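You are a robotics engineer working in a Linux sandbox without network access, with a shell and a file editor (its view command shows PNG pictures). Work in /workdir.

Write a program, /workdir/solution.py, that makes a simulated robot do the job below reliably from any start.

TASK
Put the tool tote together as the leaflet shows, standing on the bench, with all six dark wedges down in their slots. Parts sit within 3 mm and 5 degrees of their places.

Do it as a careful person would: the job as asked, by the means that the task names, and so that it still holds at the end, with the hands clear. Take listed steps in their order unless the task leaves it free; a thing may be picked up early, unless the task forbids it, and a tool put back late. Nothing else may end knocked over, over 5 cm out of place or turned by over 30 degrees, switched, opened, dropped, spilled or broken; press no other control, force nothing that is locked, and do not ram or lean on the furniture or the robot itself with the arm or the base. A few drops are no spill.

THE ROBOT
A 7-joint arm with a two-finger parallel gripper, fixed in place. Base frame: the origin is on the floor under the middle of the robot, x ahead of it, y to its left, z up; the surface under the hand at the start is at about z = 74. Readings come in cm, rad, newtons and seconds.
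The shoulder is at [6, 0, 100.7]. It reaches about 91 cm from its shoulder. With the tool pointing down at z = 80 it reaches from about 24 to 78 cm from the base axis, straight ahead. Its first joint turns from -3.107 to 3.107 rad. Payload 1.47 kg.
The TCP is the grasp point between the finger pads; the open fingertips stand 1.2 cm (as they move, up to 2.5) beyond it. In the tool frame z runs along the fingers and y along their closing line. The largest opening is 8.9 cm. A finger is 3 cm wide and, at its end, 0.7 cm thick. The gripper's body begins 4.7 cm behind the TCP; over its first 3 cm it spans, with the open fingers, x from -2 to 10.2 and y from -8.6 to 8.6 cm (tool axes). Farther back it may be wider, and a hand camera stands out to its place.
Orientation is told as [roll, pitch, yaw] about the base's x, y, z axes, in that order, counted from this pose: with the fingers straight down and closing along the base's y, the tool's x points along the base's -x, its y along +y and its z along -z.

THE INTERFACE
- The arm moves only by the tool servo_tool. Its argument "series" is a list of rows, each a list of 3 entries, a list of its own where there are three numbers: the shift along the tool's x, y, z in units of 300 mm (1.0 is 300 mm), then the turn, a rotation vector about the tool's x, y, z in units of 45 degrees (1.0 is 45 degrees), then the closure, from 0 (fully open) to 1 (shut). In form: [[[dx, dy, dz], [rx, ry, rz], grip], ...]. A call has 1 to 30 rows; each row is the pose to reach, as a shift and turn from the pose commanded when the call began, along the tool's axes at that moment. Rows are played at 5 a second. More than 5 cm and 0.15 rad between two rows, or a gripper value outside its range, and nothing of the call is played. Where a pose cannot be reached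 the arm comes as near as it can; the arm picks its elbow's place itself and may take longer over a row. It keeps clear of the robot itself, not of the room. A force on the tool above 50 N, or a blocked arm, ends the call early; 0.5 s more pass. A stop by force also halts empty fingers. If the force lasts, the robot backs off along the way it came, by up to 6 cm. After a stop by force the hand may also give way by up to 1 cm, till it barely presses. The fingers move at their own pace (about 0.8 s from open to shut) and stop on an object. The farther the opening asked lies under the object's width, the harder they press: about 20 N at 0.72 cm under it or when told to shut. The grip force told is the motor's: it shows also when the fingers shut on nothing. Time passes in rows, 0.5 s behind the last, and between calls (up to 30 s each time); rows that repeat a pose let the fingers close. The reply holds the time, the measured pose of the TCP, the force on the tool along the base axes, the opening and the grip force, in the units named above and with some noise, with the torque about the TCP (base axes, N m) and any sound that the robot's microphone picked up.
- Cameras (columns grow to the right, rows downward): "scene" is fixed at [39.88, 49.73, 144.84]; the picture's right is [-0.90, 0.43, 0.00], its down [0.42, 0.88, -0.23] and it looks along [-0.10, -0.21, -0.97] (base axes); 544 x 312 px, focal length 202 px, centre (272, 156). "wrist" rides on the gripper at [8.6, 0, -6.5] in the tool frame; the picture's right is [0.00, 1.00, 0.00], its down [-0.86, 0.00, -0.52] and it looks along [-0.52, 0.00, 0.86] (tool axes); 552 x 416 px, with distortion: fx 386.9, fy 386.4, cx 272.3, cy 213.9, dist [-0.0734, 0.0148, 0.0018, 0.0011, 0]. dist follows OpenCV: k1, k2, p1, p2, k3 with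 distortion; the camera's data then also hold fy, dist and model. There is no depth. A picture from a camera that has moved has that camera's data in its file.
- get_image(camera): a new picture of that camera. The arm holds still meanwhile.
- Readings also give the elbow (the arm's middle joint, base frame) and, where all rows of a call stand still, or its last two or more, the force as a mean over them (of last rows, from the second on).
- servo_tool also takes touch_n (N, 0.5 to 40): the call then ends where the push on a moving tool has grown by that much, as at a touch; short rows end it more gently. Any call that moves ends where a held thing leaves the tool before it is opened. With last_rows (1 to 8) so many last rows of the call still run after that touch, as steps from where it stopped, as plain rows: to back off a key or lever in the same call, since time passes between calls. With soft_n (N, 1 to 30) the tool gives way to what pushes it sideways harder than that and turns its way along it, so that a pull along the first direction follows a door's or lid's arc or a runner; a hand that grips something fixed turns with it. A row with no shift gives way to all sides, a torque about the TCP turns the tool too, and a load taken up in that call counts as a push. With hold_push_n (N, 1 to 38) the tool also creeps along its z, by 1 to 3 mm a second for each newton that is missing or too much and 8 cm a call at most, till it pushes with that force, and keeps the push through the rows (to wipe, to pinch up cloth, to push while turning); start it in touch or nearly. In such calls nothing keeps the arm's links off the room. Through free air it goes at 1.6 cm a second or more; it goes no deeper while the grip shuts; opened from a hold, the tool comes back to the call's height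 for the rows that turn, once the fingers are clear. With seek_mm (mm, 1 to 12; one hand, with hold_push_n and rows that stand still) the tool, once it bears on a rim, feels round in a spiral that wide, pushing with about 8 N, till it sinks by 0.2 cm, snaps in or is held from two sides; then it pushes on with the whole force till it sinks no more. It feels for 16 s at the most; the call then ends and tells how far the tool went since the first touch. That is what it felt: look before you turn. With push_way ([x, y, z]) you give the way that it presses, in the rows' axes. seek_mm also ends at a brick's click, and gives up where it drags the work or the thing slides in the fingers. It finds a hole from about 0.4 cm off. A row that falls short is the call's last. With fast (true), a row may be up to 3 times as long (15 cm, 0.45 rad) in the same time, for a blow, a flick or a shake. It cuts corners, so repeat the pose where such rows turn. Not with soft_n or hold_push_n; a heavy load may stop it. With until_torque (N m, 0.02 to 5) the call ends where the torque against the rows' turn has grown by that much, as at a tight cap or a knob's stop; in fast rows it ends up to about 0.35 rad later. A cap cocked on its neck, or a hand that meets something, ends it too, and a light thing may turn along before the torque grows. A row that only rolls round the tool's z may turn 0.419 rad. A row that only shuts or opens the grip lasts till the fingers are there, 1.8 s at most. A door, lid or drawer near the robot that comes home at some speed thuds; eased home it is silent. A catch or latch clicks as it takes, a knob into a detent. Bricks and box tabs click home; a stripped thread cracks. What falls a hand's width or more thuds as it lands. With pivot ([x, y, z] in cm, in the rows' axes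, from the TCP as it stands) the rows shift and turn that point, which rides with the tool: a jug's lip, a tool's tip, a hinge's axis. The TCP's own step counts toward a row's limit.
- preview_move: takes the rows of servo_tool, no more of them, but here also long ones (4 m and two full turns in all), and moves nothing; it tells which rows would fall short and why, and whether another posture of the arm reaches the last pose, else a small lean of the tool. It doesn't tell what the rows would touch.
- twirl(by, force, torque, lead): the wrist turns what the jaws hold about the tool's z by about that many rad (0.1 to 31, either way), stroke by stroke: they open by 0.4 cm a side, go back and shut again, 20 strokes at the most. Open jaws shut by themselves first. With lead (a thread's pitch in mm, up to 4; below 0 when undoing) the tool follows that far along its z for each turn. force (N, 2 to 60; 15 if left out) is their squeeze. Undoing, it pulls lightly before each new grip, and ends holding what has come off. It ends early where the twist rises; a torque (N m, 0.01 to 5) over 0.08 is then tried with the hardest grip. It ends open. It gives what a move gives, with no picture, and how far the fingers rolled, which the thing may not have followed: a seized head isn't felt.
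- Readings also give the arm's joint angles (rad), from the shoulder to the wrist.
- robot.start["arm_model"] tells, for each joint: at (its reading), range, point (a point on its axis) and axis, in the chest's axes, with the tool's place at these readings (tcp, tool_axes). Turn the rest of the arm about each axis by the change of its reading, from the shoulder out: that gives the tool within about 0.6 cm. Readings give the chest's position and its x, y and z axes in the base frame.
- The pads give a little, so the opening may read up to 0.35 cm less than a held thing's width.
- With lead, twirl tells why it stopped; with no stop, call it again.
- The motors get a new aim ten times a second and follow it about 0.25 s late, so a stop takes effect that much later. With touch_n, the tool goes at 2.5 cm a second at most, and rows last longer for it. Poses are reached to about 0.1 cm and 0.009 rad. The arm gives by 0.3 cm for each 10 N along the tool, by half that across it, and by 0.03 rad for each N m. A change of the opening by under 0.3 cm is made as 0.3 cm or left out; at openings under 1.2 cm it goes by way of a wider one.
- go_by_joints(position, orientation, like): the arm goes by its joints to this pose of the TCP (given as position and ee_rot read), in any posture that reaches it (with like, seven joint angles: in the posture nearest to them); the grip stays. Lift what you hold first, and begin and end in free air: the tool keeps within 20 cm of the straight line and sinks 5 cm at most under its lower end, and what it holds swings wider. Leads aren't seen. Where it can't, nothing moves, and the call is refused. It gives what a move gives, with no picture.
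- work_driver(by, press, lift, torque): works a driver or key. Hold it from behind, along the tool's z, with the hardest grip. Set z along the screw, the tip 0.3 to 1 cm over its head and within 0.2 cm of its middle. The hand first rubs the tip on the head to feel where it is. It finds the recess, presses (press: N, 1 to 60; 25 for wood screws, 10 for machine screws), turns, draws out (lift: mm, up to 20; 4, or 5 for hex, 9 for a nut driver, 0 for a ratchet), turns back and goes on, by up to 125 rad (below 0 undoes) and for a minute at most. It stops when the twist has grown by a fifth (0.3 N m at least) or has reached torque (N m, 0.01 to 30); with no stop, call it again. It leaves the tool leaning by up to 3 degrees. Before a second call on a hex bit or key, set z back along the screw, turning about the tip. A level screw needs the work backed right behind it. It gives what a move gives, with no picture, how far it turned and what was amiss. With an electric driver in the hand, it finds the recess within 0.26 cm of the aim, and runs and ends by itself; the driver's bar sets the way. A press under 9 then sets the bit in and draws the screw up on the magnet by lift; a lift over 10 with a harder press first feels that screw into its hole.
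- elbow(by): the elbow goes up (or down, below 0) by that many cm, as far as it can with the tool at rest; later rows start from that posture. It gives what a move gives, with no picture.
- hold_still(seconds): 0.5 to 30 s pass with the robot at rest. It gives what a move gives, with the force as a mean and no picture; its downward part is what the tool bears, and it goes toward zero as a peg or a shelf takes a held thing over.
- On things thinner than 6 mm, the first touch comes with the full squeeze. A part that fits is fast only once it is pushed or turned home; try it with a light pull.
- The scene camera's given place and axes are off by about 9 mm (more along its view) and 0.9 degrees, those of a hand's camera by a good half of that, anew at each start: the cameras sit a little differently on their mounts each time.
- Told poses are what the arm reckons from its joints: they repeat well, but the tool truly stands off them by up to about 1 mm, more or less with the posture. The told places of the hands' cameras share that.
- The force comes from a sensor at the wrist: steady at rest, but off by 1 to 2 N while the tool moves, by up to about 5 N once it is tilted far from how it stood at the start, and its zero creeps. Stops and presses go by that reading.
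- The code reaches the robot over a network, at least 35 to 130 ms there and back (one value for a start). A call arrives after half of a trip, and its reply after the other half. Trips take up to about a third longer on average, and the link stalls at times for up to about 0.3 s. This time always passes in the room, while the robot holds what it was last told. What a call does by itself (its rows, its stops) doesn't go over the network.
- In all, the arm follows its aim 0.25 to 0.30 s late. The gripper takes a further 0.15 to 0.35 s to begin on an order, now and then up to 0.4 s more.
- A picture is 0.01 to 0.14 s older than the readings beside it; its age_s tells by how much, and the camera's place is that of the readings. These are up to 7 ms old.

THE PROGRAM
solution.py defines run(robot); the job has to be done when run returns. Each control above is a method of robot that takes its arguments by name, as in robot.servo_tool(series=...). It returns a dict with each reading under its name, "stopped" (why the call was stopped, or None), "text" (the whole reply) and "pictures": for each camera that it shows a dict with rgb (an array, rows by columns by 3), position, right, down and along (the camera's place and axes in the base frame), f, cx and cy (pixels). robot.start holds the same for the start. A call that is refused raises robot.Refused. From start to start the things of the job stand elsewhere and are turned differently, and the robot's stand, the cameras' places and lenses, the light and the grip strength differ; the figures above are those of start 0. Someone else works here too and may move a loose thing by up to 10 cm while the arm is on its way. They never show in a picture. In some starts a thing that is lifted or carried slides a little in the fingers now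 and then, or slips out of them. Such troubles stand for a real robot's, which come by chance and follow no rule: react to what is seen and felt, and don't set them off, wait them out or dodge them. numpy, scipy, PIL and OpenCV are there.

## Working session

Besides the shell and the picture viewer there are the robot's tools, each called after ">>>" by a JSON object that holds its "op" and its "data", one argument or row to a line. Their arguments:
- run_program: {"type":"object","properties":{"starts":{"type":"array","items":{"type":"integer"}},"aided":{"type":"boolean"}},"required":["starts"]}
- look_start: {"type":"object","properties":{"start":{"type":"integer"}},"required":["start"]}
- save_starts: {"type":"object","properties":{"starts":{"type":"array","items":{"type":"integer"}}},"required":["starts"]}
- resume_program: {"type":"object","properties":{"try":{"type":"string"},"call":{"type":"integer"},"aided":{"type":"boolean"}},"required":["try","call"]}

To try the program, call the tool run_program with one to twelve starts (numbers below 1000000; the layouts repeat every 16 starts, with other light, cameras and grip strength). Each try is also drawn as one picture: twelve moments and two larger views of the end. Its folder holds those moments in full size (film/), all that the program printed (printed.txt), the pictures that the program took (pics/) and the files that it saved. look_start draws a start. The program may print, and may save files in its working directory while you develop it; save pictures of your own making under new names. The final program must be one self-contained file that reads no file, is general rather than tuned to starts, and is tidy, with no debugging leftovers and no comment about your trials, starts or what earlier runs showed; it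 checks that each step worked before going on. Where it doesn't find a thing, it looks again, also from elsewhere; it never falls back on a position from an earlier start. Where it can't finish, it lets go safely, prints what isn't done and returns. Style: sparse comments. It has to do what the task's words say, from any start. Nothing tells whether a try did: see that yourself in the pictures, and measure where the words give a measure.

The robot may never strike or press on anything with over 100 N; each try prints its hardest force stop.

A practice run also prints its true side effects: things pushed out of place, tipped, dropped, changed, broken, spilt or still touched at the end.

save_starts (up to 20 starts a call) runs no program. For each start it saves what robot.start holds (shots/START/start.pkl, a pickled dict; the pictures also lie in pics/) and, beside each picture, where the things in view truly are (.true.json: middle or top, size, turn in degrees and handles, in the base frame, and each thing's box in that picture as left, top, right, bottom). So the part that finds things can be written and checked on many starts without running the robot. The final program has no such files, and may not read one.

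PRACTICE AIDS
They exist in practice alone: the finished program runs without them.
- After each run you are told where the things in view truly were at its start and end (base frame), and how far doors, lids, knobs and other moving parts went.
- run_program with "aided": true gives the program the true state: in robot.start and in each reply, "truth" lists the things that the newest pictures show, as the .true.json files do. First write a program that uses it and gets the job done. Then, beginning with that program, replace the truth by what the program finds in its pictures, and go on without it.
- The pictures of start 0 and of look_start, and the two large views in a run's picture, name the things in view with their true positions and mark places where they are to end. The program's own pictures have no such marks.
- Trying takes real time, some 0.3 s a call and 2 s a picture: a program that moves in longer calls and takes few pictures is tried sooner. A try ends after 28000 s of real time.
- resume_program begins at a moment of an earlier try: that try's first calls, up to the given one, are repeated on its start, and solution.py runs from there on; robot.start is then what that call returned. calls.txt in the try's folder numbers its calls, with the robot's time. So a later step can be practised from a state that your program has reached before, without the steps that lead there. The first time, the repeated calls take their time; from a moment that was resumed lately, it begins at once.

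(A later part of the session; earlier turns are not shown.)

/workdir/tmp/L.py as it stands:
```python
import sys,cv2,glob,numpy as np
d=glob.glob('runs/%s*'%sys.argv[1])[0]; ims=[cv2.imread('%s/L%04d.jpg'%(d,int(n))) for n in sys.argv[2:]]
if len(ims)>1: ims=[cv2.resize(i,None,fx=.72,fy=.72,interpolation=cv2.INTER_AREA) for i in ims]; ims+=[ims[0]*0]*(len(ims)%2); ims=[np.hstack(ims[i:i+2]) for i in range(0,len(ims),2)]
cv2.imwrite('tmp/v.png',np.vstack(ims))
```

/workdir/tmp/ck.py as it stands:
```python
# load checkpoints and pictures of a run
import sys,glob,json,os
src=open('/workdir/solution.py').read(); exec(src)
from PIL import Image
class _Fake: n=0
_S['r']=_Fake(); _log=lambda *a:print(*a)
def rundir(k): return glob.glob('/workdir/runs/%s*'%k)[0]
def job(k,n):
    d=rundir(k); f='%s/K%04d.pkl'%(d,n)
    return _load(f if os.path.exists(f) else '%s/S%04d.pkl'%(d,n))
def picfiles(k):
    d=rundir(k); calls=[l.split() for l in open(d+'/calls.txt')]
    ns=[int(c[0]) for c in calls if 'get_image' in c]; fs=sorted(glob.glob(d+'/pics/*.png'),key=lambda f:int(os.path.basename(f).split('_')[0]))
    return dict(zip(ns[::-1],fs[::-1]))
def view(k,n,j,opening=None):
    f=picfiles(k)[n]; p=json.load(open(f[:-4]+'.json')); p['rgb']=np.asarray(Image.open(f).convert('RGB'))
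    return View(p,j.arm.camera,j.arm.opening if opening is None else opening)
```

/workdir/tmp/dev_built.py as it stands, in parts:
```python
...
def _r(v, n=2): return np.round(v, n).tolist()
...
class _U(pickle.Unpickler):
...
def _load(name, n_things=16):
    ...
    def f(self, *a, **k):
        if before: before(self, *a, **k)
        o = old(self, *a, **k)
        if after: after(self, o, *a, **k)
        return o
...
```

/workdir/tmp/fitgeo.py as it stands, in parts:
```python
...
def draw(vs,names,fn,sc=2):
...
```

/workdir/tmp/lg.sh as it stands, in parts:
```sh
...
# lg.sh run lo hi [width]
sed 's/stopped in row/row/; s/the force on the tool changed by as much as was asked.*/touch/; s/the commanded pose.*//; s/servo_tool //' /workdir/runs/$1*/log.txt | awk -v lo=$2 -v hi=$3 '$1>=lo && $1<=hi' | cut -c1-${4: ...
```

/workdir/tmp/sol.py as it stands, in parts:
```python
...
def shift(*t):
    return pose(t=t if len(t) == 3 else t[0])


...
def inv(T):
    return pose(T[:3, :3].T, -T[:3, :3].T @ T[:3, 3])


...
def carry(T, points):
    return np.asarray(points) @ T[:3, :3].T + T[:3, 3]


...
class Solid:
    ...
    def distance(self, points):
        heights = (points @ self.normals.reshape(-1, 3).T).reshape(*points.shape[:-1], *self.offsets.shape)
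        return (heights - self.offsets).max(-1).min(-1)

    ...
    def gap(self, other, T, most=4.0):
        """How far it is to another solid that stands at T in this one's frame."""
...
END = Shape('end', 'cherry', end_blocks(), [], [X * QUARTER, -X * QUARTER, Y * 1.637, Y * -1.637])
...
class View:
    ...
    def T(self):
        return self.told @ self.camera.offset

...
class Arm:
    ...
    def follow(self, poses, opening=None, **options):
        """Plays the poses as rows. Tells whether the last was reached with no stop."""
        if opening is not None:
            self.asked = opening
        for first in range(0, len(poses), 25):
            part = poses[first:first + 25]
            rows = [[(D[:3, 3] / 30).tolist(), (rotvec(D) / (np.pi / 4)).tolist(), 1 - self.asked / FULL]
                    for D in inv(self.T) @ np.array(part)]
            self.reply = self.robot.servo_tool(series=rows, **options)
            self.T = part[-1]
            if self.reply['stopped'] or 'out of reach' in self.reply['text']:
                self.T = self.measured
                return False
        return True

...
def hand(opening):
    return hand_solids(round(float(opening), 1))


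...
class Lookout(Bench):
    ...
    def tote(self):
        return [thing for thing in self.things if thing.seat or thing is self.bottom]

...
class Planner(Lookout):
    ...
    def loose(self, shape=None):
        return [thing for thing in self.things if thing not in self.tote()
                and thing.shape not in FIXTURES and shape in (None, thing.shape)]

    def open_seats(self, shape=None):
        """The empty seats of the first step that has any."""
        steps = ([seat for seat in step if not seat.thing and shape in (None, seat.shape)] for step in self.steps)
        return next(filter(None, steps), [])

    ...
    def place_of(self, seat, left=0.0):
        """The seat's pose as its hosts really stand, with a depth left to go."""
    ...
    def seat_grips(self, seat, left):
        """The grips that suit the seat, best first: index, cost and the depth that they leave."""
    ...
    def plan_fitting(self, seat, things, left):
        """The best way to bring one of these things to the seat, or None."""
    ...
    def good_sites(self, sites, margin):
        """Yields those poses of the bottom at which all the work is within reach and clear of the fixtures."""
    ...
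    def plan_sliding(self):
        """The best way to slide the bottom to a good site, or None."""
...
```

```bash
cd /workdir; grep -v "look\|route\|creep" runs/028_start240/log.txt | sed 's/stopped in row/row/; s/the force on the tool changed by as much as was asked.*/touch/; s/servo_tool //' | cut -c1-150 | head -60
```

```text
  26 survey 16 level 73.86 cam [0.25, 0.0, 0.34]
  26 == next end done 0 clock 54.5 cpu 40
  26 take handle bar [42.4, 28.4, 74.6] G [-0.0, 0.0, 2.6] tilt 0.0 w 2.4 goal [69.5, 11.0, 73.9]
  31   ! row 3: touch
  32 TROUBLE the fingers met something
  32 == next end done 0 clock 101.5 cpu 64
  32 find handle bar [42.4, 28.4, 74.6]
  41   cand [(0.88, 364, [42.4, 28.4, 74.8], [-0.0, -0.0, 1.0]), (0.87, 359, [42.4, 28.4, 74.7], [0.0, -0.0, 1.0]), (0.72, 332, [39.2, 32.2, 74.7], [-
  41   found [42.4, 28.4, 74.8] up [-0.0, -0.03, 1.0]
  41 find bottom [51.6, 35.4, 75.9]
  51   cand [(0.84, 523, [45.3, 36.5, 75.9], [0.0, 0.0, 1.0]), (0.51, 455, [43.9, 38.6, 75.9], [-0.0, 0.0, 1.0]), (0.46, 586, [46.7, 34.4, 75.9], [0.0
  51   found [45.3, 36.5, 75.9] up [0.0, 0.0, 1.0]
  51 take wedge [30.6, 46.4, 75.9] G [-0.6, 0.0, 4.35] tilt 0.0 w 2.4 goal [17.0, 50.0, 73.9]
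  59   opening 2.41
  59 set_down
  74 == next end done 0 clock 208.8 cpu 78
  74 take end [72.4, 29.4, 82.1] G [0.0, 0.25, 15.52] tilt 0.26 w 1.4 goal [65.0, 33.5, 73.9]
  82   opening 1.4
  82 set_down
  96 == next end done 0 clock 258.6 cpu 91
  96 take end [65.0, 33.6, 82.1] G [0.0, 0.0, 16.65] tilt 0.0 w 1.4 goal [65.0, 33.5, 73.9]
 101   opening 1.4
 101 set_down
 113 == next end done 0 clock 294.0 cpu 104
 113 take end [65.1, 33.6, 82.1] G [0.0, 0.0, 16.65] tilt 0.0 w 1.4 goal [65.0, 33.5, 73.9]
 118   opening 1.4
 118 set_down
 130 == next end done 0 clock 328.5 cpu 117
 130 take end [65.0, 33.6, 82.1] G [0.0, 0.0, 16.65] tilt 0.0 w 1.4 goal [65.0, 33.5, 73.9]
 135   opening 1.4
 135 set_down
 147 == next end done 0 clock 363.7 cpu 131
 147 take end [65.0, 33.6, 82.1] G [0.0, 0.0, 16.65] tilt 0.0 w 1.4 goal [65.0, 33.5, 73.9]
 152   opening 1.4
 152 set_down
 164 == next end done 0 clock 396.9 cpu 143
 164 take end [65.1, 33.7, 82.1] G [0.0, 0.0, 16.65] tilt 0.0 w 1.4 goal [65.0, 33.5, 73.9]
 169   opening 1.4
 169 set_down
 177 == next end done 0 clock 424.7 cpu 154
 177 take end [65.0, 33.6, 82.1] G [0.0, 0.0, 16.65] tilt 0.0 w 1.4 goal [65.0, 33.5, 73.9]
 182   opening 1.4
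 182 set_down
 194 == next end done 0 clock 457.9 cpu 166
 194 take end [65.1, 33.6, 82.1] G [0.0, 0.0, 16.65] tilt 0.0 w 1.4 goal [65.0, 33.5, 73.9]
 199   opening 1.4
 199 set_down
 212 == next end done 0 clock 492.4 cpu 178
 212 take end [65.0, 33.7, 82.1] G [0.0, 0.0, 16.65] tilt 0.0 w 1.4 goal [65.0, 33.5, 73.9]
 217   opening 1.4
 217 set_down
 229 == next end done 0 clock 525.8 cpu 189
 229 take end [65.1, 33.5, 82.1] G [0.0, 0.0, 16.65] tilt 0.0 w 1.4 goal [65.0, 33.5, 73.9]
 234   opening 1.4
 234 set_down
 245 == next end done 0 clock 557.9 cpu 201
 245 take end [65.1, 33.6, 82.1] G [0.0, 0.0, 16.65] tilt 0.0 w 1.4 goal [65.0, 33.5, 73.9]
 250   opening 1.4
 250 set_down
 262 == next end done 0 clock 591.6 cpu 213
```

```bash
cd /workdir; grep -v "look\|route\|creep" runs/028_start243/log.txt | sed 's/stopped in row/row/; s/the force on the tool changed by as much as was asked.*/touch/; s/servo_tool //' | cut -c1-130 | awk '$1>770' | head -40; export OMP_NUM_THREADS=1; cat > tmp/b9.py <<'E'
exec(open('/workdir/tmp/ck.py').read())
_l=_log; _log=lambda *a:0
j=job('028_start238',797); T=j.arm.T@shift(0,0,6)
for t in j.things:
    g=[hand(2.6)[k].gap(t.shape,inv(T)@t.T,3) for k in (0,1)]
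    if min(g)<2.5:
        p=carry(inv(T)@t.T,t.shape.skin); d=hand(2.6)[1].distance(p); print(t.shape.name,_r(g),_r(p[d.argmin()]))
print(_r(T,2), j.arm.joints)
E
python3 tmp/b9.py; python3 tmp/L.py 028_start238 797;  python3 -c "
import cv2; im=cv2.imread('tmp/v.png'); f=cv2.imread('runs/028_start238/film.png'); print(f.shape); cv2.imwrite('tmp/v.png', cv2.resize(im,None,fx=.8,fy=.8))"; ls runs/028_start238/film
```

```text
 771 check False False [-2.59, 0.02, -0.0] [-0.0, -0.0, -0.002]
 771 == next handle bar done 10 clock 1384.8 cpu 195
 771 push 2.54
 776   lengthwise 0.37 0.09 0.21
 776 check False False [-2.39, 0.02, 0.0] [-0.0, 0.0, -0.002]
 779   lengthwise -0.3 0.27 0.49
 779 check False False [-0.32, 0.01, -0.0] [0.0, -0.0, -0.002]
 782 check True False [-0.06, 0.02, 0.0] [0.0, 0.0, -0.001]
 783 == next wedge done 11 clock 1418.4 cpu 205
 783 take wedge [47.1, 8.9, 75.9] G [1.2, 0.0, 4.35] tilt 0.0 w 2.4 goal 0.7
 789   opening 2.4
 795 align 2.2 0
 816 check True False [0.07, -0.05, -0.01] [0.0, 0.0, -0.001]
 816 == next wedge done 12 clock 1475.0 cpu 209
 816 take wedge [20.1, 41.2, 75.9] G [1.2, 0.0, 4.35] tilt 0.0 w 2.4 goal 0.7
 823   opening 2.4
 829 align 2.2 0
 853 check False False [-0.02, 0.03, -0.26] [-0.002, 0.029, -0.003]
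 853 == next wedge done 12 clock 1540.4 cpu 212
 853 press
 855   ! row 20: touch
 857 check False False [0.03, 0.0, -0.32] [-0.011, 0.024, -0.006]
 857 == next wedge done 12 clock 1548.6 cpu 213
 857 press
 859   ! row 19: touch
 861 check False False [-0.07, 0.05, -0.3] [0.002, 0.041, -0.004]
 861 == next wedge done 12 clock 1556.9 cpu 214
 861 press
 863   ! row 19: touch
 865 check False False [-0.03, 0.02, -0.33] [0.01, 0.038, 0.004]
 865 == next wedge done 12 clock 1565.7 cpu 214
 865 press
 867   ! row 19: touch
 869 check False False [0.0, -0.04, -0.34] [-0.009, 0.034, -0.008]
 869 == next wedge done 12 clock 1573.9 cpu 215
 869 press
 871   ! row 19: touch
 873 check False False [-0.02, -0.06, -0.33] [-0.007, 0.035, -0.001]
 873 == next wedge done 12 clock 1582.6 cpu 216
 873 press
bottom [1.32, 3.0] [-6.29, 9.27, 1.34]
end [2.12, 0.53] [-4.34, 5.19, -7.09]
side [0.2, 0.91] [-2.44, 4.78, -2.63]
handle bar [3.0, 2.01] [5.59, 7.21, -9.6]
divider [0.98, 0.93] [2.11, 5.99, -2.61]
divider [3.0, 1.93] [8.62, 3.25, -2.56]
wedge [0.59, 3.0] [0.01, 0.7, 1.14]
[[-0.62, 0.78, -0.01, 44.52], [0.78, 0.62, 0.0, 15.89], [0.0, -0.0, -1.0, 79.23], [0.0, 0.0, 0.0, 1.0]] [ 0.595  0.003 -0.206  2.396  0.007  0.745 -1.859]
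(1000, 1280, 3)
00_0s.png
01_53s.png
02_147s.png
03_210s.png
04_335s.png
05_517s.png
06_791s.png
07_1031s.png
08_1268s.png
09_1484s.png
10_1832s.png
11_2200s.png
```

```bash
cd /workdir; export OMP_NUM_THREADS=1; cat > tmp/draw.py <<'E'
def plot(j,extra=(),fn='/workdir/tmp/v.png',sc=7):
    im=np.full((130*sc//1-20*sc,110*sc,3),255,np.uint8)
    def px(p): p=np.asarray(p); return np.c_[(90-p[:,1])*sc*110/130,(95-p[:,0])*sc*110/130].astype(np.int32)
    cv2.polylines(im,[cv2.convexHull(px(j.outline))],True,(200,200,200))
    for t in j.things:
        for b in t.shape.blocks: cv2.fillConvexPoly(im,cv2.convexHull(px(carry(t.T,b))),(0,0,255) if t.lost else (200,160,0) if t in j.tote() else (60,120,180))
    for pts,c in extra: cv2.polylines(im,[cv2.convexHull(px(pts))],True,c)
    cv2.circle(im,tuple(px([j.arm.shoulder])[0].tolist()),4,(0,0,0),-1); cv2.imwrite(fn,im[:620])
E
cat > tmp/b9.py <<'E'
exec(open('/workdir/tmp/ck.py').read()); exec(open('/workdir/tmp/draw.py').read())
_l=_log; _log=lambda *a:0
j=_load(rundir('028_start240')+'/S0113.pkl')
print('site ok',bool(list(j.good_sites(j.bottom.T[None],0.5))))
for seat in j.open_seats():
    rows=j.seat_grips(seat,seat.start); p=j.plan_fitting(seat,j.loose(END),seat.start)
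    print(_r(j.place_of(seat)[:3,3]),len(rows),p and (_r(p.thing.middle),_r(p.cost),[(b.shape.name,_r(b.middle,1)) for b in p.blockers]))
ps=j.plan_sliding() if not list(j.good_sites(j.bottom.T[None],0.5)) else None
print(ps and (_r(ps.goal[:3,3]),[(b.shape.name,_r(b.middle,1)) for b in ps.blockers]))
plot(j,[(carry(j.place_of(s,d),END.hull),(0,160,0)) for s in j.open_seats() for d in (0,6)])
E
python3 tmp/b9.py
```

```text
site ok True
[39.22, 45.2, 73.87] 15 ([37.38, 60.48, 82.06], 2.26, [('wedge', [40.2, 53.2, 75.9]), ('handle bar', [42.4, 28.4, 74.7])])
[51.35, 27.58, 73.86] 15 ([65.07, 33.64, 82.07], 0.95, [('handle bar', [42.4, 28.4, 74.7])])
None
```

View /workdir/tmp/v.png

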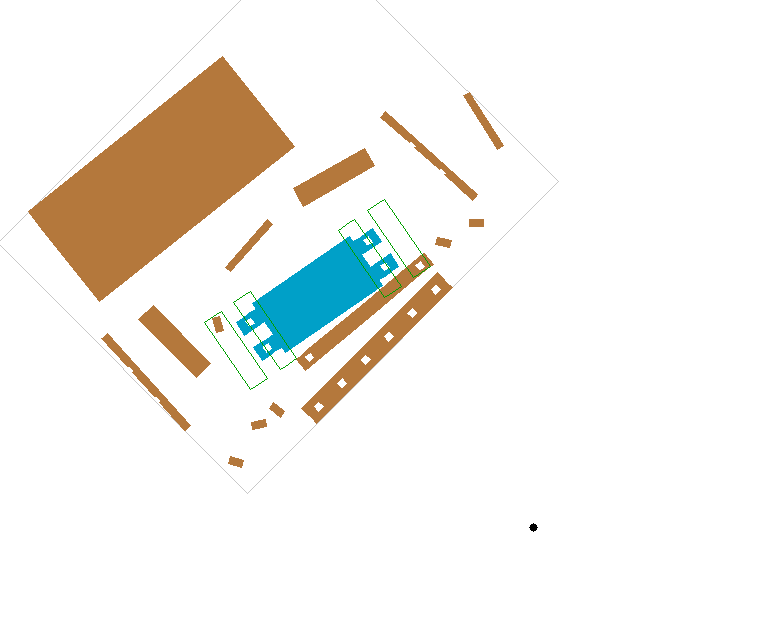

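```bash
cd /workdir && wc -l src/*.py && cat src/60_job.py
```

```text
   261 src/10_geom.py
   417 src/20_vision.py
   183 src/30_arm.py
   263 src/40_bench.py
   325 src/45_lookout.py
   433 src/50_plan.py
   538 src/60_job.py
    74 src/x_base.py
  2494 total

# ---------------------------------------------------------------- handling

# Offsets to try in turn where a part does not enter: the way it can slide in the fingers, and square to that.
NUDGES = 0.06 * np.array([(0, 0), (0, 0), (1, 0), (-1, 0), (0, 0.8), (0, -0.8), (2, 0), (-2, 0),
                          (0, 0), (3, 0), (-3, 0), (1, 0.8), (-1, -0.8), (1, -0.8), (-1, 0.8)])
LAG = np.repeat([0.1, 0.009], 3)


class Handler(Planner):
    """Takes things, sets them down and fits them."""

    def __init__(self, robot):
        super().__init__(robot)
        self.entered, self.fallen, self.taken_hold = None, False, None

    def take(self, plan):
        """Grips the thing as planned, after a last look at it."""
        arm, thing = self.arm, plan.thing
        thing.T = thought = thing.T @ plan.twin
        self.travel(thing.T @ plan.grip @ shift(0, 0, -HOVER), plan.width + SPARE)
        self.look()
        if any(other.lost for other in self.things) or norm(thing.skin - carry(thought, thing.shape.skin)).max() > 0.8:
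            raise Trouble('things have moved')
        grip = thing.T @ plan.grip
        if not self.go([grip @ shift(0, 0, -k) for k in (4.5, 3.5, 2.7, 2, 1.4, 0.9, 0.5, 0.2, 0)], touch_n=6):
            if norm(arm.T[:3, 3] - grip[:3, 3]) > 0.3:
                arm.move(grip @ shift(0, 0, -HOVER))
                thing.lost = True
                raise Trouble('the fingers met something')
            arm.move(shift(0.1 * Z) @ arm.T)
        arm.set_opening(0)
        self.width = plan.width
        if not -0.5 < arm.opening - plan.width < 0.25:
            self.let_go()
            thing.lost = True
            raise Trouble(f'no grip on the {thing.shape.name}')
        self.held, self.fallen = thing, abs(thing.T[2, 2]) < 0.9
        self.hold = self.first_hold = between_pads(inv(arm.measured) @ thing.T, inv(plan.G))
        self.look(just_taken=True)
        self.taken_hold = self.hold

    def let_go(self):
        arm, self.held = self.arm, None
        arm.set_opening(self.width + SPARE)
        arm.follow([arm.T @ shift(0, 0, -k) for k in (0.4, 1, 2, 3, 4.5, HOVER)])

    def creep(self, way, length, most):
        """Goes on by single millimetres till the push reaches `most`. Tells whether it went all the way."""
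        rest = self.arm.force()
        for _ in range(max(1, round(length / 0.1))):
            if not self.go([shift(0.1 * way) @ self.arm.T] * 4) or (rest - self.arm.felt) @ way > most:
                return False
        return True

    def set_down(self, T):
        self.travel(shift(2.5 * Z) @ T @ inv(self.hold))
        self.look()
        over = shift(1.6 * Z) @ T @ inv(self.hold)
        self.go(line(self.arm.T, over, 0.4, 0.05) + line(over, shift(-1.1 * Z) @ over, 0.25), touch_n=4)
        self.creep(-Z, 2.5, 0.6)
        thing = self.held
        self.let_go()
        thing.T = T
        self.look()
        thing.lost |= thing.shape is SIDE and self.fallen and abs(T[2, 2]) > 0.9  # which face has the grooves shows best now

    def slide(self, T):
        """Slides the held bottom over the bench."""
        self.go(line(self.arm.T, T @ inv(self.hold), 0.3), touch_n=8)
        self.let_go()
        self.look()

    def drag(self, thing):
        """Draws a thing that cannot be gripped into the open with the shut fingertips."""
        arm, poses = self.arm, self.plan_dragging(thing)
        if poses is None:
            raise Trouble(f'the {thing.shape.name} cannot be moved')
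        self.travel(poses[0] @ shift(0, 0, -4), 0)
        self.go(line(arm.T, shift(0.4 * Z) @ poses[0], 0.4), touch_n=4)
        self.creep(-Z, 1.0, 3)
        step = shift(poses[1][:3, 3] - poses[0][:3, 3])
        self.go(line(arm.T, step @ arm.T, 0.3), touch_n=8)
        self.go(line(arm.T, arm.T @ shift(0, 0, -4)))
        thing.T, thing.lost = step @ thing.T, True

    def aim(self, seat, left):
        """Where the held part is to stand before a gate."""
        way, closing = self.way_out(seat), self.arm.T[:3, 1]
        sliding = unit(np.cross(way, Z if seat.shape is END else closing))
        main, other = NUDGES[seat.misses % len(NUDGES)] * (2.5 if seat.shape is WEDGE else 1)
        if seat.rise:
            main, other = 2 * other, main
        offset = main * sliding + other * np.cross(way, sliding) * (seat.shape is not END)
        if seat.shape is SIDE:
            offset -= 0.02 * self.bottom.T[:3, :3] @ seat.aside  # the groove's inner wall guides it, the outer does not
        return shift(offset) @ self.place_of(seat, left) @ seat.stance

    def pivoting(self, seat, dip, swing=0.0):
        """A turn of the bar in its first hole."""
        hole = carry(self.place_of(seat), 10.7 * seat.way + 0.8 * Z)
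        return spin_about(hole, dip * np.cross(self.way_out(seat), Z) + swing * Z)

    def confirm(self, seat):
        """Makes sure that the last look showed nothing against going on with the held part."""
        thing = self.held
        slid = seat.rise and norm(carry(self.hold, thing.shape.hull) - carry(self.taken_hold, thing.shape.hull)).max() > 1.3
        if slid and self.depth_left(seat, thing.T) < seat.start + seat.rise:
            self.withdraw(seat, seat.start + seat.rise)
        if self.bottom.lost or slid:
            raise Trouble(f'the {thing.shape.name} has slid in the fingers' if slid else 'the tote has moved')

    def align(self, seat, gate):
        """Brings the held part square before a gate. Returns how far it is from it.

        The servo comes to rest up to half a millimetre off, anew after each small detour;
        so it makes detours until the picture shows the part in line.
        """
        arm, thing, R = self.arm, self.held, self.bottom.T[:3, :3]
        way, aside = R @ seat.way, R @ seat.aside
        leads = [-14 * seat.way + 0.8 * Z] if seat.shape is HANDLE else seat.leads
        across = np.eye(3) - np.outer(way, way) - (np.outer(Z, Z) if seat.shape is END else 0)
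        slack = np.where(seat.aside, 1, 2 if seat.rise else 1) * (3 if seat.shape is WEDGE else 1)
        errors = [np.zeros(6)]
        for k in range(7):
            lag = np.clip(np.mean(errors[1:] or errors, 0), -LAG, LAG)
            goal = self.aim(seat, gate + 0.28) @ inv(self.hold) @ shift(-lag[:3]) @ spin(-lag[3:])
            if gate == seat.gates[0]:
                detour = shift(0.9 * way + 0.35 * (aside + np.cross(way, aside))) @ goal @ spin([0.025] * 3)
            else:
                detour = shift(0.4 * way) @ self.pivoting(seat, 0.025, 0.025) @ goal
            if seat.shape is END:
                goal = shift(0.2 * Z) @ goal
            back = shift(0.4 * way) @ arm.T
            self.go([back] + line(back, detour, 0.5) + [detour] + line(detour, goal, 0.4) + [goal])
            if seat.shape is END:
                self.creep(-Z, 0.7, 1.5)
            commanded, view = arm.T, self.look()
            self.bottom.lost |= not self.tote_seen
            self.confirm(seat)
            off = inv(commanded) @ view.tool
            errors.append(np.r_[off[:3, 3], rotvec(off)])
            left = self.depth_left(seat, thing.T) - seat.rise / 2
            wanted = self.aim(seat, left)
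            miss = carry(thing.T, leads) - carry(wanted, leads)
            if seat.shape is END:  # it stands on the bench, whatever height the picture suggests
                rays = carry(wanted, leads) - view.T[:3, 3]
                miss -= rays * miss[:, 2:] / rays[:, 2:]
            miss, skew = (np.abs(miss @ across @ R) / slack).max(), norm(rotvec(inv(wanted) @ thing.T)) / slack.min()
            if max(miss / 0.03, skew / 0.007) < 1 + 0.18 * k:
                break
        return left - gate

    def heel_and_toe(self, seat, gap):
        """Lowers a board's heel into its groove, moves it up to the groove's floor, and brings the toe in as well."""
        along = unit(np.subtract(*carry(self.held.T, seat.leads)) * [1, 1, 0])
        if not self.creep(-Z, gap + 0.6 * seat.rise, 1.2):
            return False
        self.creep(along, 0.3 if seat.shape is SIDE else 0.4, 1.0)
        if not self.creep(-Z, 0.9 * seat.rise, 1.5 if seat.shape is SIDE else 3):
            return False
        T = self.held.T
        level = shift(-0.1 * along) @ T @ spin_about(seat.leads[1], -rotvec(seat.stance)) @ inv(T)
        return self.go(line(self.arm.T, level @ self.arm.T, 0.3, 0.015))

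    def withdraw(self, seat, left):
        """Draws the held part straight back till its leads have this much left."""
        way, thing = self.way_out(seat), self.held
        depths = (carry(thing.T, seat.leads) - carry(self.place_of(seat), seat.leads)) @ way
        least = self.depth_left(seat, thing.T) if seat.shape is HANDLE else depths.min()
        self.go(line(self.arm.T, shift(max(0.2, left - least) * way) @ self.arm.T, 0.3), touch_n=12)

    def enter(self, seat, gate):
        thing = self.held
        for _ in range(4 if seat.rise else 7):
            gap = self.align(seat, gate)
            if seat.rise:
                free = self.heel_and_toe(seat, gap)
            else:
                depth, most = {END: (0.8, 6), WEDGE: (0.4, 5), HANDLE: (0.4, 2)}[seat.shape]
                free = self.creep(-self.way_out(seat), max(gap, 0) + depth, most)
            self.look()
            if (free and self.depth_left(seat, thing.T) < gate - 0.18
                    and (not seat.rise or self.astray(seat, thing.T) < 0.35)):
                seat.misses, self.entered = 0, thing
                return
            seat.misses += 1
            self.withdraw(seat, gate + 0.6)
        raise Trouble(f'the {seat.shape.name} does not enter')

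    def pass_ledge(self, seat):
        """Brings a side past the tops of its grooves' outer walls, which begin lower than the inner ones."""
        arm, thing = self.arm, self.held
        for nudge in 0.03, 0.08, 0.05, 0.13:
            start = shift(-nudge * self.bottom.T[:3, :3] @ seat.aside) @ self.place_of(seat, 8.2) @ inv(thing.T) @ arm.T
            self.go(line(arm.T, start, 0.25, 0.02) + [start] + line(start, shift(-1.2 * Z) @ start, 0.2), touch_n=5)
            self.look()
            if self.astray(seat, thing.T) < 0.25 and self.depth_left(seat, thing.T) < 7.3:
                return
            self.withdraw(seat, 8.2)

    def advance(self, seat, left):
        """Slides the held part along its way till this much is left; draws it out again where it sticks."""
        arm, thing, stride, snags = self.arm, self.held, 2.0, 0
        way, now = self.way_out(seat), self.depth_left(seat, thing.T)
        while now > left + 0.15:
            if snags > 3 or self.bottom.lost or self.astray(seat, thing.T) > 0.45:
                self.withdraw(seat, seat.start)
                self.entered = None
                raise Trouble(f'the {seat.shape.name} sticks')
            step, start = min(now - left, stride), self.place_of(seat, now) @ inv(self.hold) if snags else arm.T
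            if not self.go(line(arm.T, start, 0.3) + line(start, shift(-step * way) @ start, 0.25), touch_n=7):
                self.go([shift(0.2 * way) @ arm.T] * 2)
            self.look()
            before, now = now, self.depth_left(seat, thing.T)
            stride, snags = (5.0, snags) if before - now > 0.5 * step else (1.0, snags + 1)

    def stir(self, T, way):
        """Frees a bar that binds by small moves across its way."""
        sides = 0 * Z, np.cross(way, Z), np.cross(Z, way), Z, -Z, 0 * Z
        self.go([shift(0.15 * side) @ T for side in sides for _ in range(2)] + [T])

    def feed(self, seat, left):
        """Carries the bar on through the first end till this much is left, or the fingers come up to an end.

        An end that it rubs leans over and binds it: so it goes tip down, and is eased where it binds.
        """
        arm, bar, rest, snags, way = self.arm, self.held, self.arm.force(), 0, self.way_out(seat)
        while True:
            now = self.depth_left(seat, bar.T)
            stride = min(3, now - left, self.stroke_from(seat, arm.T))
            if stride < 0.3:
                return
            if snags > 8 or self.bottom.lost:
                raise Trouble('the handle bar sticks')
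            start, goal = (self.pivoting(seat, 0.03) @ self.place_of(seat, depth) @ inv(self.hold)
                           for depth in (now, now - stride))
            self.go(line(arm.T, start, 0.4) + line(start, goal, 0.25), touch_n=2.5)
            if (arm.force() - rest) @ way > 1.5:
                self.stir(shift(0.5 * way) @ arm.T, way)
            self.look()
            snags += self.depth_left(seat, bar.T) > now - 0.5

    def thread(self, seat, left):
        """Brings the bar's tip through the second end. Where it catches, the end leans away and holds the push."""
        arm, way = self.arm, self.way_out(seat)
        self.withdraw(seat, seat.gates[1] + 0.6)
        self.enter(seat, seat.gates[1])
        rest = arm.force()
        for _ in range(round((self.depth_left(seat, self.held.T) - left) / 0.1)):
            self.go([shift(-0.1 * way) @ arm.T] * 4)
            if (arm.felt - rest) @ way > 0.8:
                self.stir(arm.T, way)
                if (arm.felt - rest) @ way > 2:
                    break

    def insert(self, seat, until):
        thing = self.held
        if thing is not self.entered:
            for descend in False, True:
                self.travel(self.approach(seat) @ inv(self.hold), descend=descend)
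                self.look()
                self.confirm(seat)
            home = self.place_of(seat, until) @ inv(self.hold)
            if not self.arm.solve(home)[1][0] or any(
                    hand_gap(part.shape, inv(home) @ part.T, self.width + 1, 0.2) < -0.05 for part in self.tote()):
                raise Trouble(f'the {seat.shape.name} has slid in the fingers')
            self.enter(seat, seat.gates[0])
        way = self.way_out(seat)
        if seat.shape is HANDLE:
            self.feed(seat, max(until, seat.gates[1] + 0.7))
            if until < seat.gates[1] and self.depth_left(seat, thing.T) < seat.gates[1] + 1.2:
                self.thread(seat, until)
        elif seat.shape is WEDGE:
            self.go(line(self.arm.T, shift((until + 0.3 - self.depth_left(seat, thing.T)) * Z) @ self.arm.T, 0.25),
                    touch_n=7)
            self.creep(-Z, until + 0.6, 2)
        else:
            if seat.shape is SIDE and self.depth_left(seat, thing.T) > 7.3:
                self.pass_ledge(seat)
            self.advance(seat, 0.3)
            self.creep(-way, 0.7, 5 if seat.shape is END else 2)
        self.leave(seat)

    def leave(self, seat):
        """Lets go of a part in its seat."""
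        thing = self.held
        left = self.depth_left(seat, thing.T)
        self.let_go()
        self.check(seat, thing, [self.look()], left if seat.shape is HANDLE or (seat.shape is END and left > 0.5) else 0)

    def check(self, seat, thing, views, left=0.0):
        """Takes the thing to have this much depth left, unless the pictures show otherwise; seats it if it is home."""
        others, expected = [other for other in self.things if other is not thing], self.place_of(seat, left)
        if seat.shape is HANDLE:  # in one hole only, it hangs tip down or tail down
            guesses = [self.pivoting(seat, dip) @ expected for dip in (0.06, -0.09)]
        else:
            guesses = [thing.T] + [self.place_of(seat, depth) for depth in np.arange(0, min(seat.gates[-1], 4.5) + 0.3, 0.4)]
        fits = [Fit([Thing(thing.shape, T)], views, others, ANYHOW / 10, spans=NEAR) for T in [expected, *guesses]]
        fits.append(Fit([thing], views, others, ANYHOW, spans=WIDE))
        fit, *rivals = (lengthwise(fit, views, others) if seat.shape is HANDLE else fit for fit in fits)
        fit = best_of([fit] + [rival for rival in rivals if rival.merit > 1.35 * fit.merit + 3])
        thing.T = fit.T
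        if seat.shape is HANDLE and self.in_holes(seat, fit.T).all():
            thing.T = self.place_of(seat, self.depth_left(seat, fit.T))
            thing.T = Fit([thing], views, others, IN_HOLES, thing.T, NEAR).T
        thing.lost, seat.thing, thing.seat = fit.score < 0.27, None, None
        place, middle = self.place_of(seat), seat.shape.middle
        off = inv(place) @ thing.T
        if (not thing.lost and norm(rotvec(off)) < 0.08
                and norm(carry(off, middle) - middle) < (0.15 if seat.shape is HANDLE else 0.25)):
            thing.T, seat.thing, thing.seat = place @ levelled(off, 0), thing, seat

    def press(self, seat, wedge):
        """Pushes a wedge that stands proud down with the shut fingertips, and feels where it ends."""
        arm, rows = self.arm, self.seat_grips(seat, seat.short)
        if not rows:
            raise Trouble('a wedge is out of reach')
        grip = self.place_of(seat) @ grasps_of(WEDGE).G[rows[0][0]]
        over = shift(4.6 * Z) @ grip
        self.travel(over, 0)
        touched = not self.go(line(over, shift(0.4 * Z) @ grip, 0.15), touch_n=8)
        proud = max(0, hand(0)[0].gap(WEDGE, inv(arm.measured) @ self.place_of(seat)))
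        self.go(line(arm.T, over) + line(over, over @ shift(0, 0, -2)), 4.0)
        wedge.T = self.place_of(seat, proud)
        self.check(seat, wedge, [self.look()], proud)
        wedge.lost |= not touched and not seat.thing

    def pushing_pose(self, seat, left):
        """A tool pose with the shut fingertips against the bar's tail when it is home, free from this far back."""
        way, tips = self.way_out(seat), np.concatenate(finger_blocks(0, -0.05)[::2])
        for lean, quarters in itertools.product((0, 0.25, -0.25), (1, 3, 0, 2)):
            outward = unit((self.bottom.T[:3, 3] + 14 * way - self.arm.shoulder) * [1, 1, 0])
            T = spin(lean * np.cross(outward, Z)) @ spin((heading(way) + quarters * QUARTER) * Z) @ DOWN
            corners = carry(T, tips)
            touching = carry(T, 2.4 * Z) * (1 - np.abs(Z)) - way * (way @ carry(T, 2.4 * Z) - (corners @ way).min())
            T = shift(carry(self.place_of(seat), 14 * seat.way + 0.35 * Z) - touching - corners[:, 2].min() * Z) @ T
            poses = np.array([shift(depth * way + rise * Z) @ T for depth, rise in ((0, 0), (left, 0), (left, 4))])
            if self.arm.solve(poses)[1].all() and self.room(poses[1], 0) > 0.2:
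                return T
        raise Trouble('the handle bar is out of reach')

    def push(self, seat, bar):
        """Pushes the bar home by its tail with the shut fingers: held fast, it would bind in its two holes.

        The fingers may touch it some way before their outline does; each stroke narrows down by how much.
        """
        arm, left, early = self.arm, self.depth_left(seat, bar.T), 0.9
        home = inv(self.place_of(seat)) @ self.pushing_pose(seat, left + 1.5)
        self.travel(shift(4 * Z) @ self.place_of(seat, left + 1.5) @ home, 0)
        self.travel(self.place_of(seat, left + 1.5) @ home)
        reached = np.inf
        for _ in range(6):
            expected = max(0, min(left, reached - early))
            bar.T = self.place_of(seat, expected)
            self.check(seat, bar, [self.look()], expected)
            left = self.depth_left(seat, bar.T)
            if left < 0.08 or bar.lost or self.bottom.lost or not self.in_holes(seat, bar.T).all():
                break
            seat.thing = bar.seat = None
            early = min(early, reached - left)
            self.go(line(arm.T, self.place_of(seat, early) @ home, 0.2), touch_n=2.5)
            reached = self.depth_left(seat, arm.measured @ inv(home))
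            self.go(line(arm.T, shift(0.6 * self.way_out(seat)) @ arm.T, 0.3))
        seat.misses += not seat.thing
        self.go(line(arm.T, shift(4 * Z) @ arm.T))


# ---------------------------------------------------------------- the job

class Job(Handler):
    def __init__(self, robot):
        super().__init__(robot)
        self.put_aside, self.target = [], None

    def move_aside(self, thing, waiting=()):
        """Sets the thing down in a free place: upright, or else on a face from which it can be stood upright."""
        if thing.shape is HANDLE and len(self.tote()) > 2 and self.engaged(self.steps[4][0], thing.T):
            raise Trouble('the handle bar is in the way')
        plan = self.plan_moving(thing, waiting)
        for other in set(waiting) & set(self.loose()) - {self.entered}:
            plan = plan or self.plan_moving(other, self.loose())
        if not plan or plan.blockers & set(waiting):
            return self.drag(thing)
        self.carry_out(plan, self.set_down, waiting)

    def choose(self, seats):
        """The best of these seats to fill next, and a plan for it."""
        options = []
        for seat in seats:
            for seat.way in (X, -X) if seat.shape is HANDLE else (seat.way,):
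                plan = self.plan_fitting(seat, self.loose(seat.shape), seat.start)
                options += [(plan, seat, seat.way)] if plan else []
        if not options:
            return seats[0], None
        plan, seat, seat.way = min(options, key=lambda option: option[0].cost)
        return seat, plan

    def prepare(self):
        """Makes one move that is better made before the ends stand. Tells whether there was any."""
        if not list(self.good_sites(self.bottom.T[None], 0.5)):
            plan = self.plan_sliding()
            if plan:
                self.site = plan.goal
                self.carry_out(plan, self.slide)
                return True
        self.site = None
        for thing in self.loose():
            near = BOTTOM.gap(thing.shape, inv(self.bottom.T) @ thing.T, 12) < 12
            grips = np.argsort(self.grip_costs(thing.shape, thing.T))[:16]
            if (near and thing.shape is not END and thing not in self.put_aside
                    and not self.stays_at_hand(thing.shape, thing.T, grips)):
                self.put_aside.append(thing)
                self.move_aside(thing)
                return True
        return False

    def carry_out(self, plan, then, waiting=()):
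        """Takes the thing and goes on with it; but first clears away one thing that is in the way."""
        if plan.blockers:
            return self.move_aside(min(plan.blockers, key=lambda other: other.shape.radius), [plan.thing, *waiting])
        self.take(plan)
        then(plan.goal)

    def find_lost(self):
        """Finds a lost thing, and sees what else has been disturbed there. Tells whether any was lost."""
        thing = next((thing for thing in [self.bottom, *self.things] if thing.lost), None)
        if thing:
            views = self.find_again(thing, [self.place_of(seat, left) for seat in self.open_seats(thing.shape)
                                            for left in np.arange(0, min(seat.gates[-1], 4), 0.8)])
            self.review(views)
            self.check_seats(views)
        return thing is not None

    def do_next(self):
        for _ in range(5):
            if not self.find_lost():
                break
        self.skyline = self.relief(self.things, 7)
        seats = self.open_seats()
        shape = seats[0].shape
        if not self.loose(shape):
            self.find_missing()
        if len(self.tote()) == 1 and self.prepare():
            return
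        begun = [(seat, thing) for seat in seats for thing in self.loose(shape) if self.engaged(seat, thing.T)]
        seat, self.entered = begun[0] if begun else (None, None)
        if begun:
            if shape is HANDLE and self.depth_left(seat, self.entered.T) < 0:
                seat.way = -seat.way
            left = self.depth_left(seat, self.entered.T)
            if shape is WEDGE:
                return self.press(seat, self.entered)
            if shape is HANDLE and self.in_holes(seat, self.entered.T).all() and seat.misses % 4 < 3:
                return self.push(seat, self.entered)
            plan = self.plan_fitting(seat, [self.entered], max(left, seat.gates[1]) if shape is HANDLE else left)
            seat.misses += not plan
        else:
            seat, plan = self.choose(seats)
        if plan:
            self.target = seat
            self.carry_out(plan, functools.partial(self.insert, seat))
        elif self.loose(shape) and self.seat_grips(seat, seat.start) and not begun:
            self.move_aside(min(self.loose(shape), key=lambda thing: -thing.T[2, 2]))
        else:
            raise Trouble(f'no {shape.name} can be brought to its place')

    def free_hand(self):
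        """Leaves what is held in its seat if it has entered, else in a free place or right below."""
        thing, seat = self.held, self.target
        if thing is self.bottom:
            self.let_go()
        elif thing and seat and seat.shape is thing.shape and (thing is self.entered or self.engaged(seat, thing.T)):
            self.leave(seat)
        elif thing:
            self.look()
            if self.bottom.lost:
                self.find_tote_from_above()
            spot = self.spot_for_held()
            if spot is not None:
                with contextlib.suppress(Trouble):
                    self.set_down(spot)
            if self.held:
                height = thing.corners[:, 2].min() - self.level
                self.go(line(self.arm.T, shift(-height * Z) @ self.arm.T, 0.3), touch_n=3)
                self.let_go()
                thing.lost = True

    def check_seats(self, views):
        """Reopens the seats whose parts are seen not to be in place. An end cannot leave its place once it is wedged."""
        wedges = [seat.thing for seat in self.steps[1] if seat.thing]
        for thing in self.tote() if self.tote_seen else ():
            wedged = thing.shape is END and any(norm(wedge.middle - thing.middle) < 10 for wedge in wedges)
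            if thing.seat and not wedged and Fit([thing], views, self.things, IN_PLAY, spans=(2, 2)).count > 25:
                self.check(thing.seat, thing, views)

    def inspect(self):
        frame = self.facing(self.bottom.T)
        views = [view for v, azimuth in ((-9, 0.9), (-9, -1.9), (9, -0.9), (9, 1.9))
                 for view in self.view(carry(frame, (0, v, 19)), 24, heading(frame[:, 0]) + azimuth)]
        self.track_tote(views)
        self.check_seats(views)
        self.find_lost()

    def assemble(self):
        most = idle = troubles = 0
        while self.open_seats() and idle < 24:
            try:
                self.free_hand()
                if troubles and troubles % 4 == 0:
                    troubles += 1
                    self.inspect()
                self.unrest = 0.3 * min(max(0, troubles - 1), 5)
                self.do_next()
                if not self.open_seats():
                    self.inspect()
            except Trouble as trouble:
                troubles += 1
                print(f'Trying again: {trouble}.')
            idle += 1
            if len(self.tote()) > most:
                most, idle, troubles = len(self.tote()), 0, 0

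    def stand_clear(self):
        self.free_hand()
        self.rise(self.level + 32)


def run(robot):
    job = Job(robot)
    for steps in (job.survey, job.assemble), (job.stand_clear,):
        try:
            for step in steps:
                step()
        except (Trouble, robot.Refused) as trouble:
            print(f'Stopped: {trouble}.')
    missing = [seat.shape.name for step in job.steps for seat in step if not seat.thing]
    print('Not in place: ' + ', '.join(missing) if missing else 'The tote is assembled.')
```

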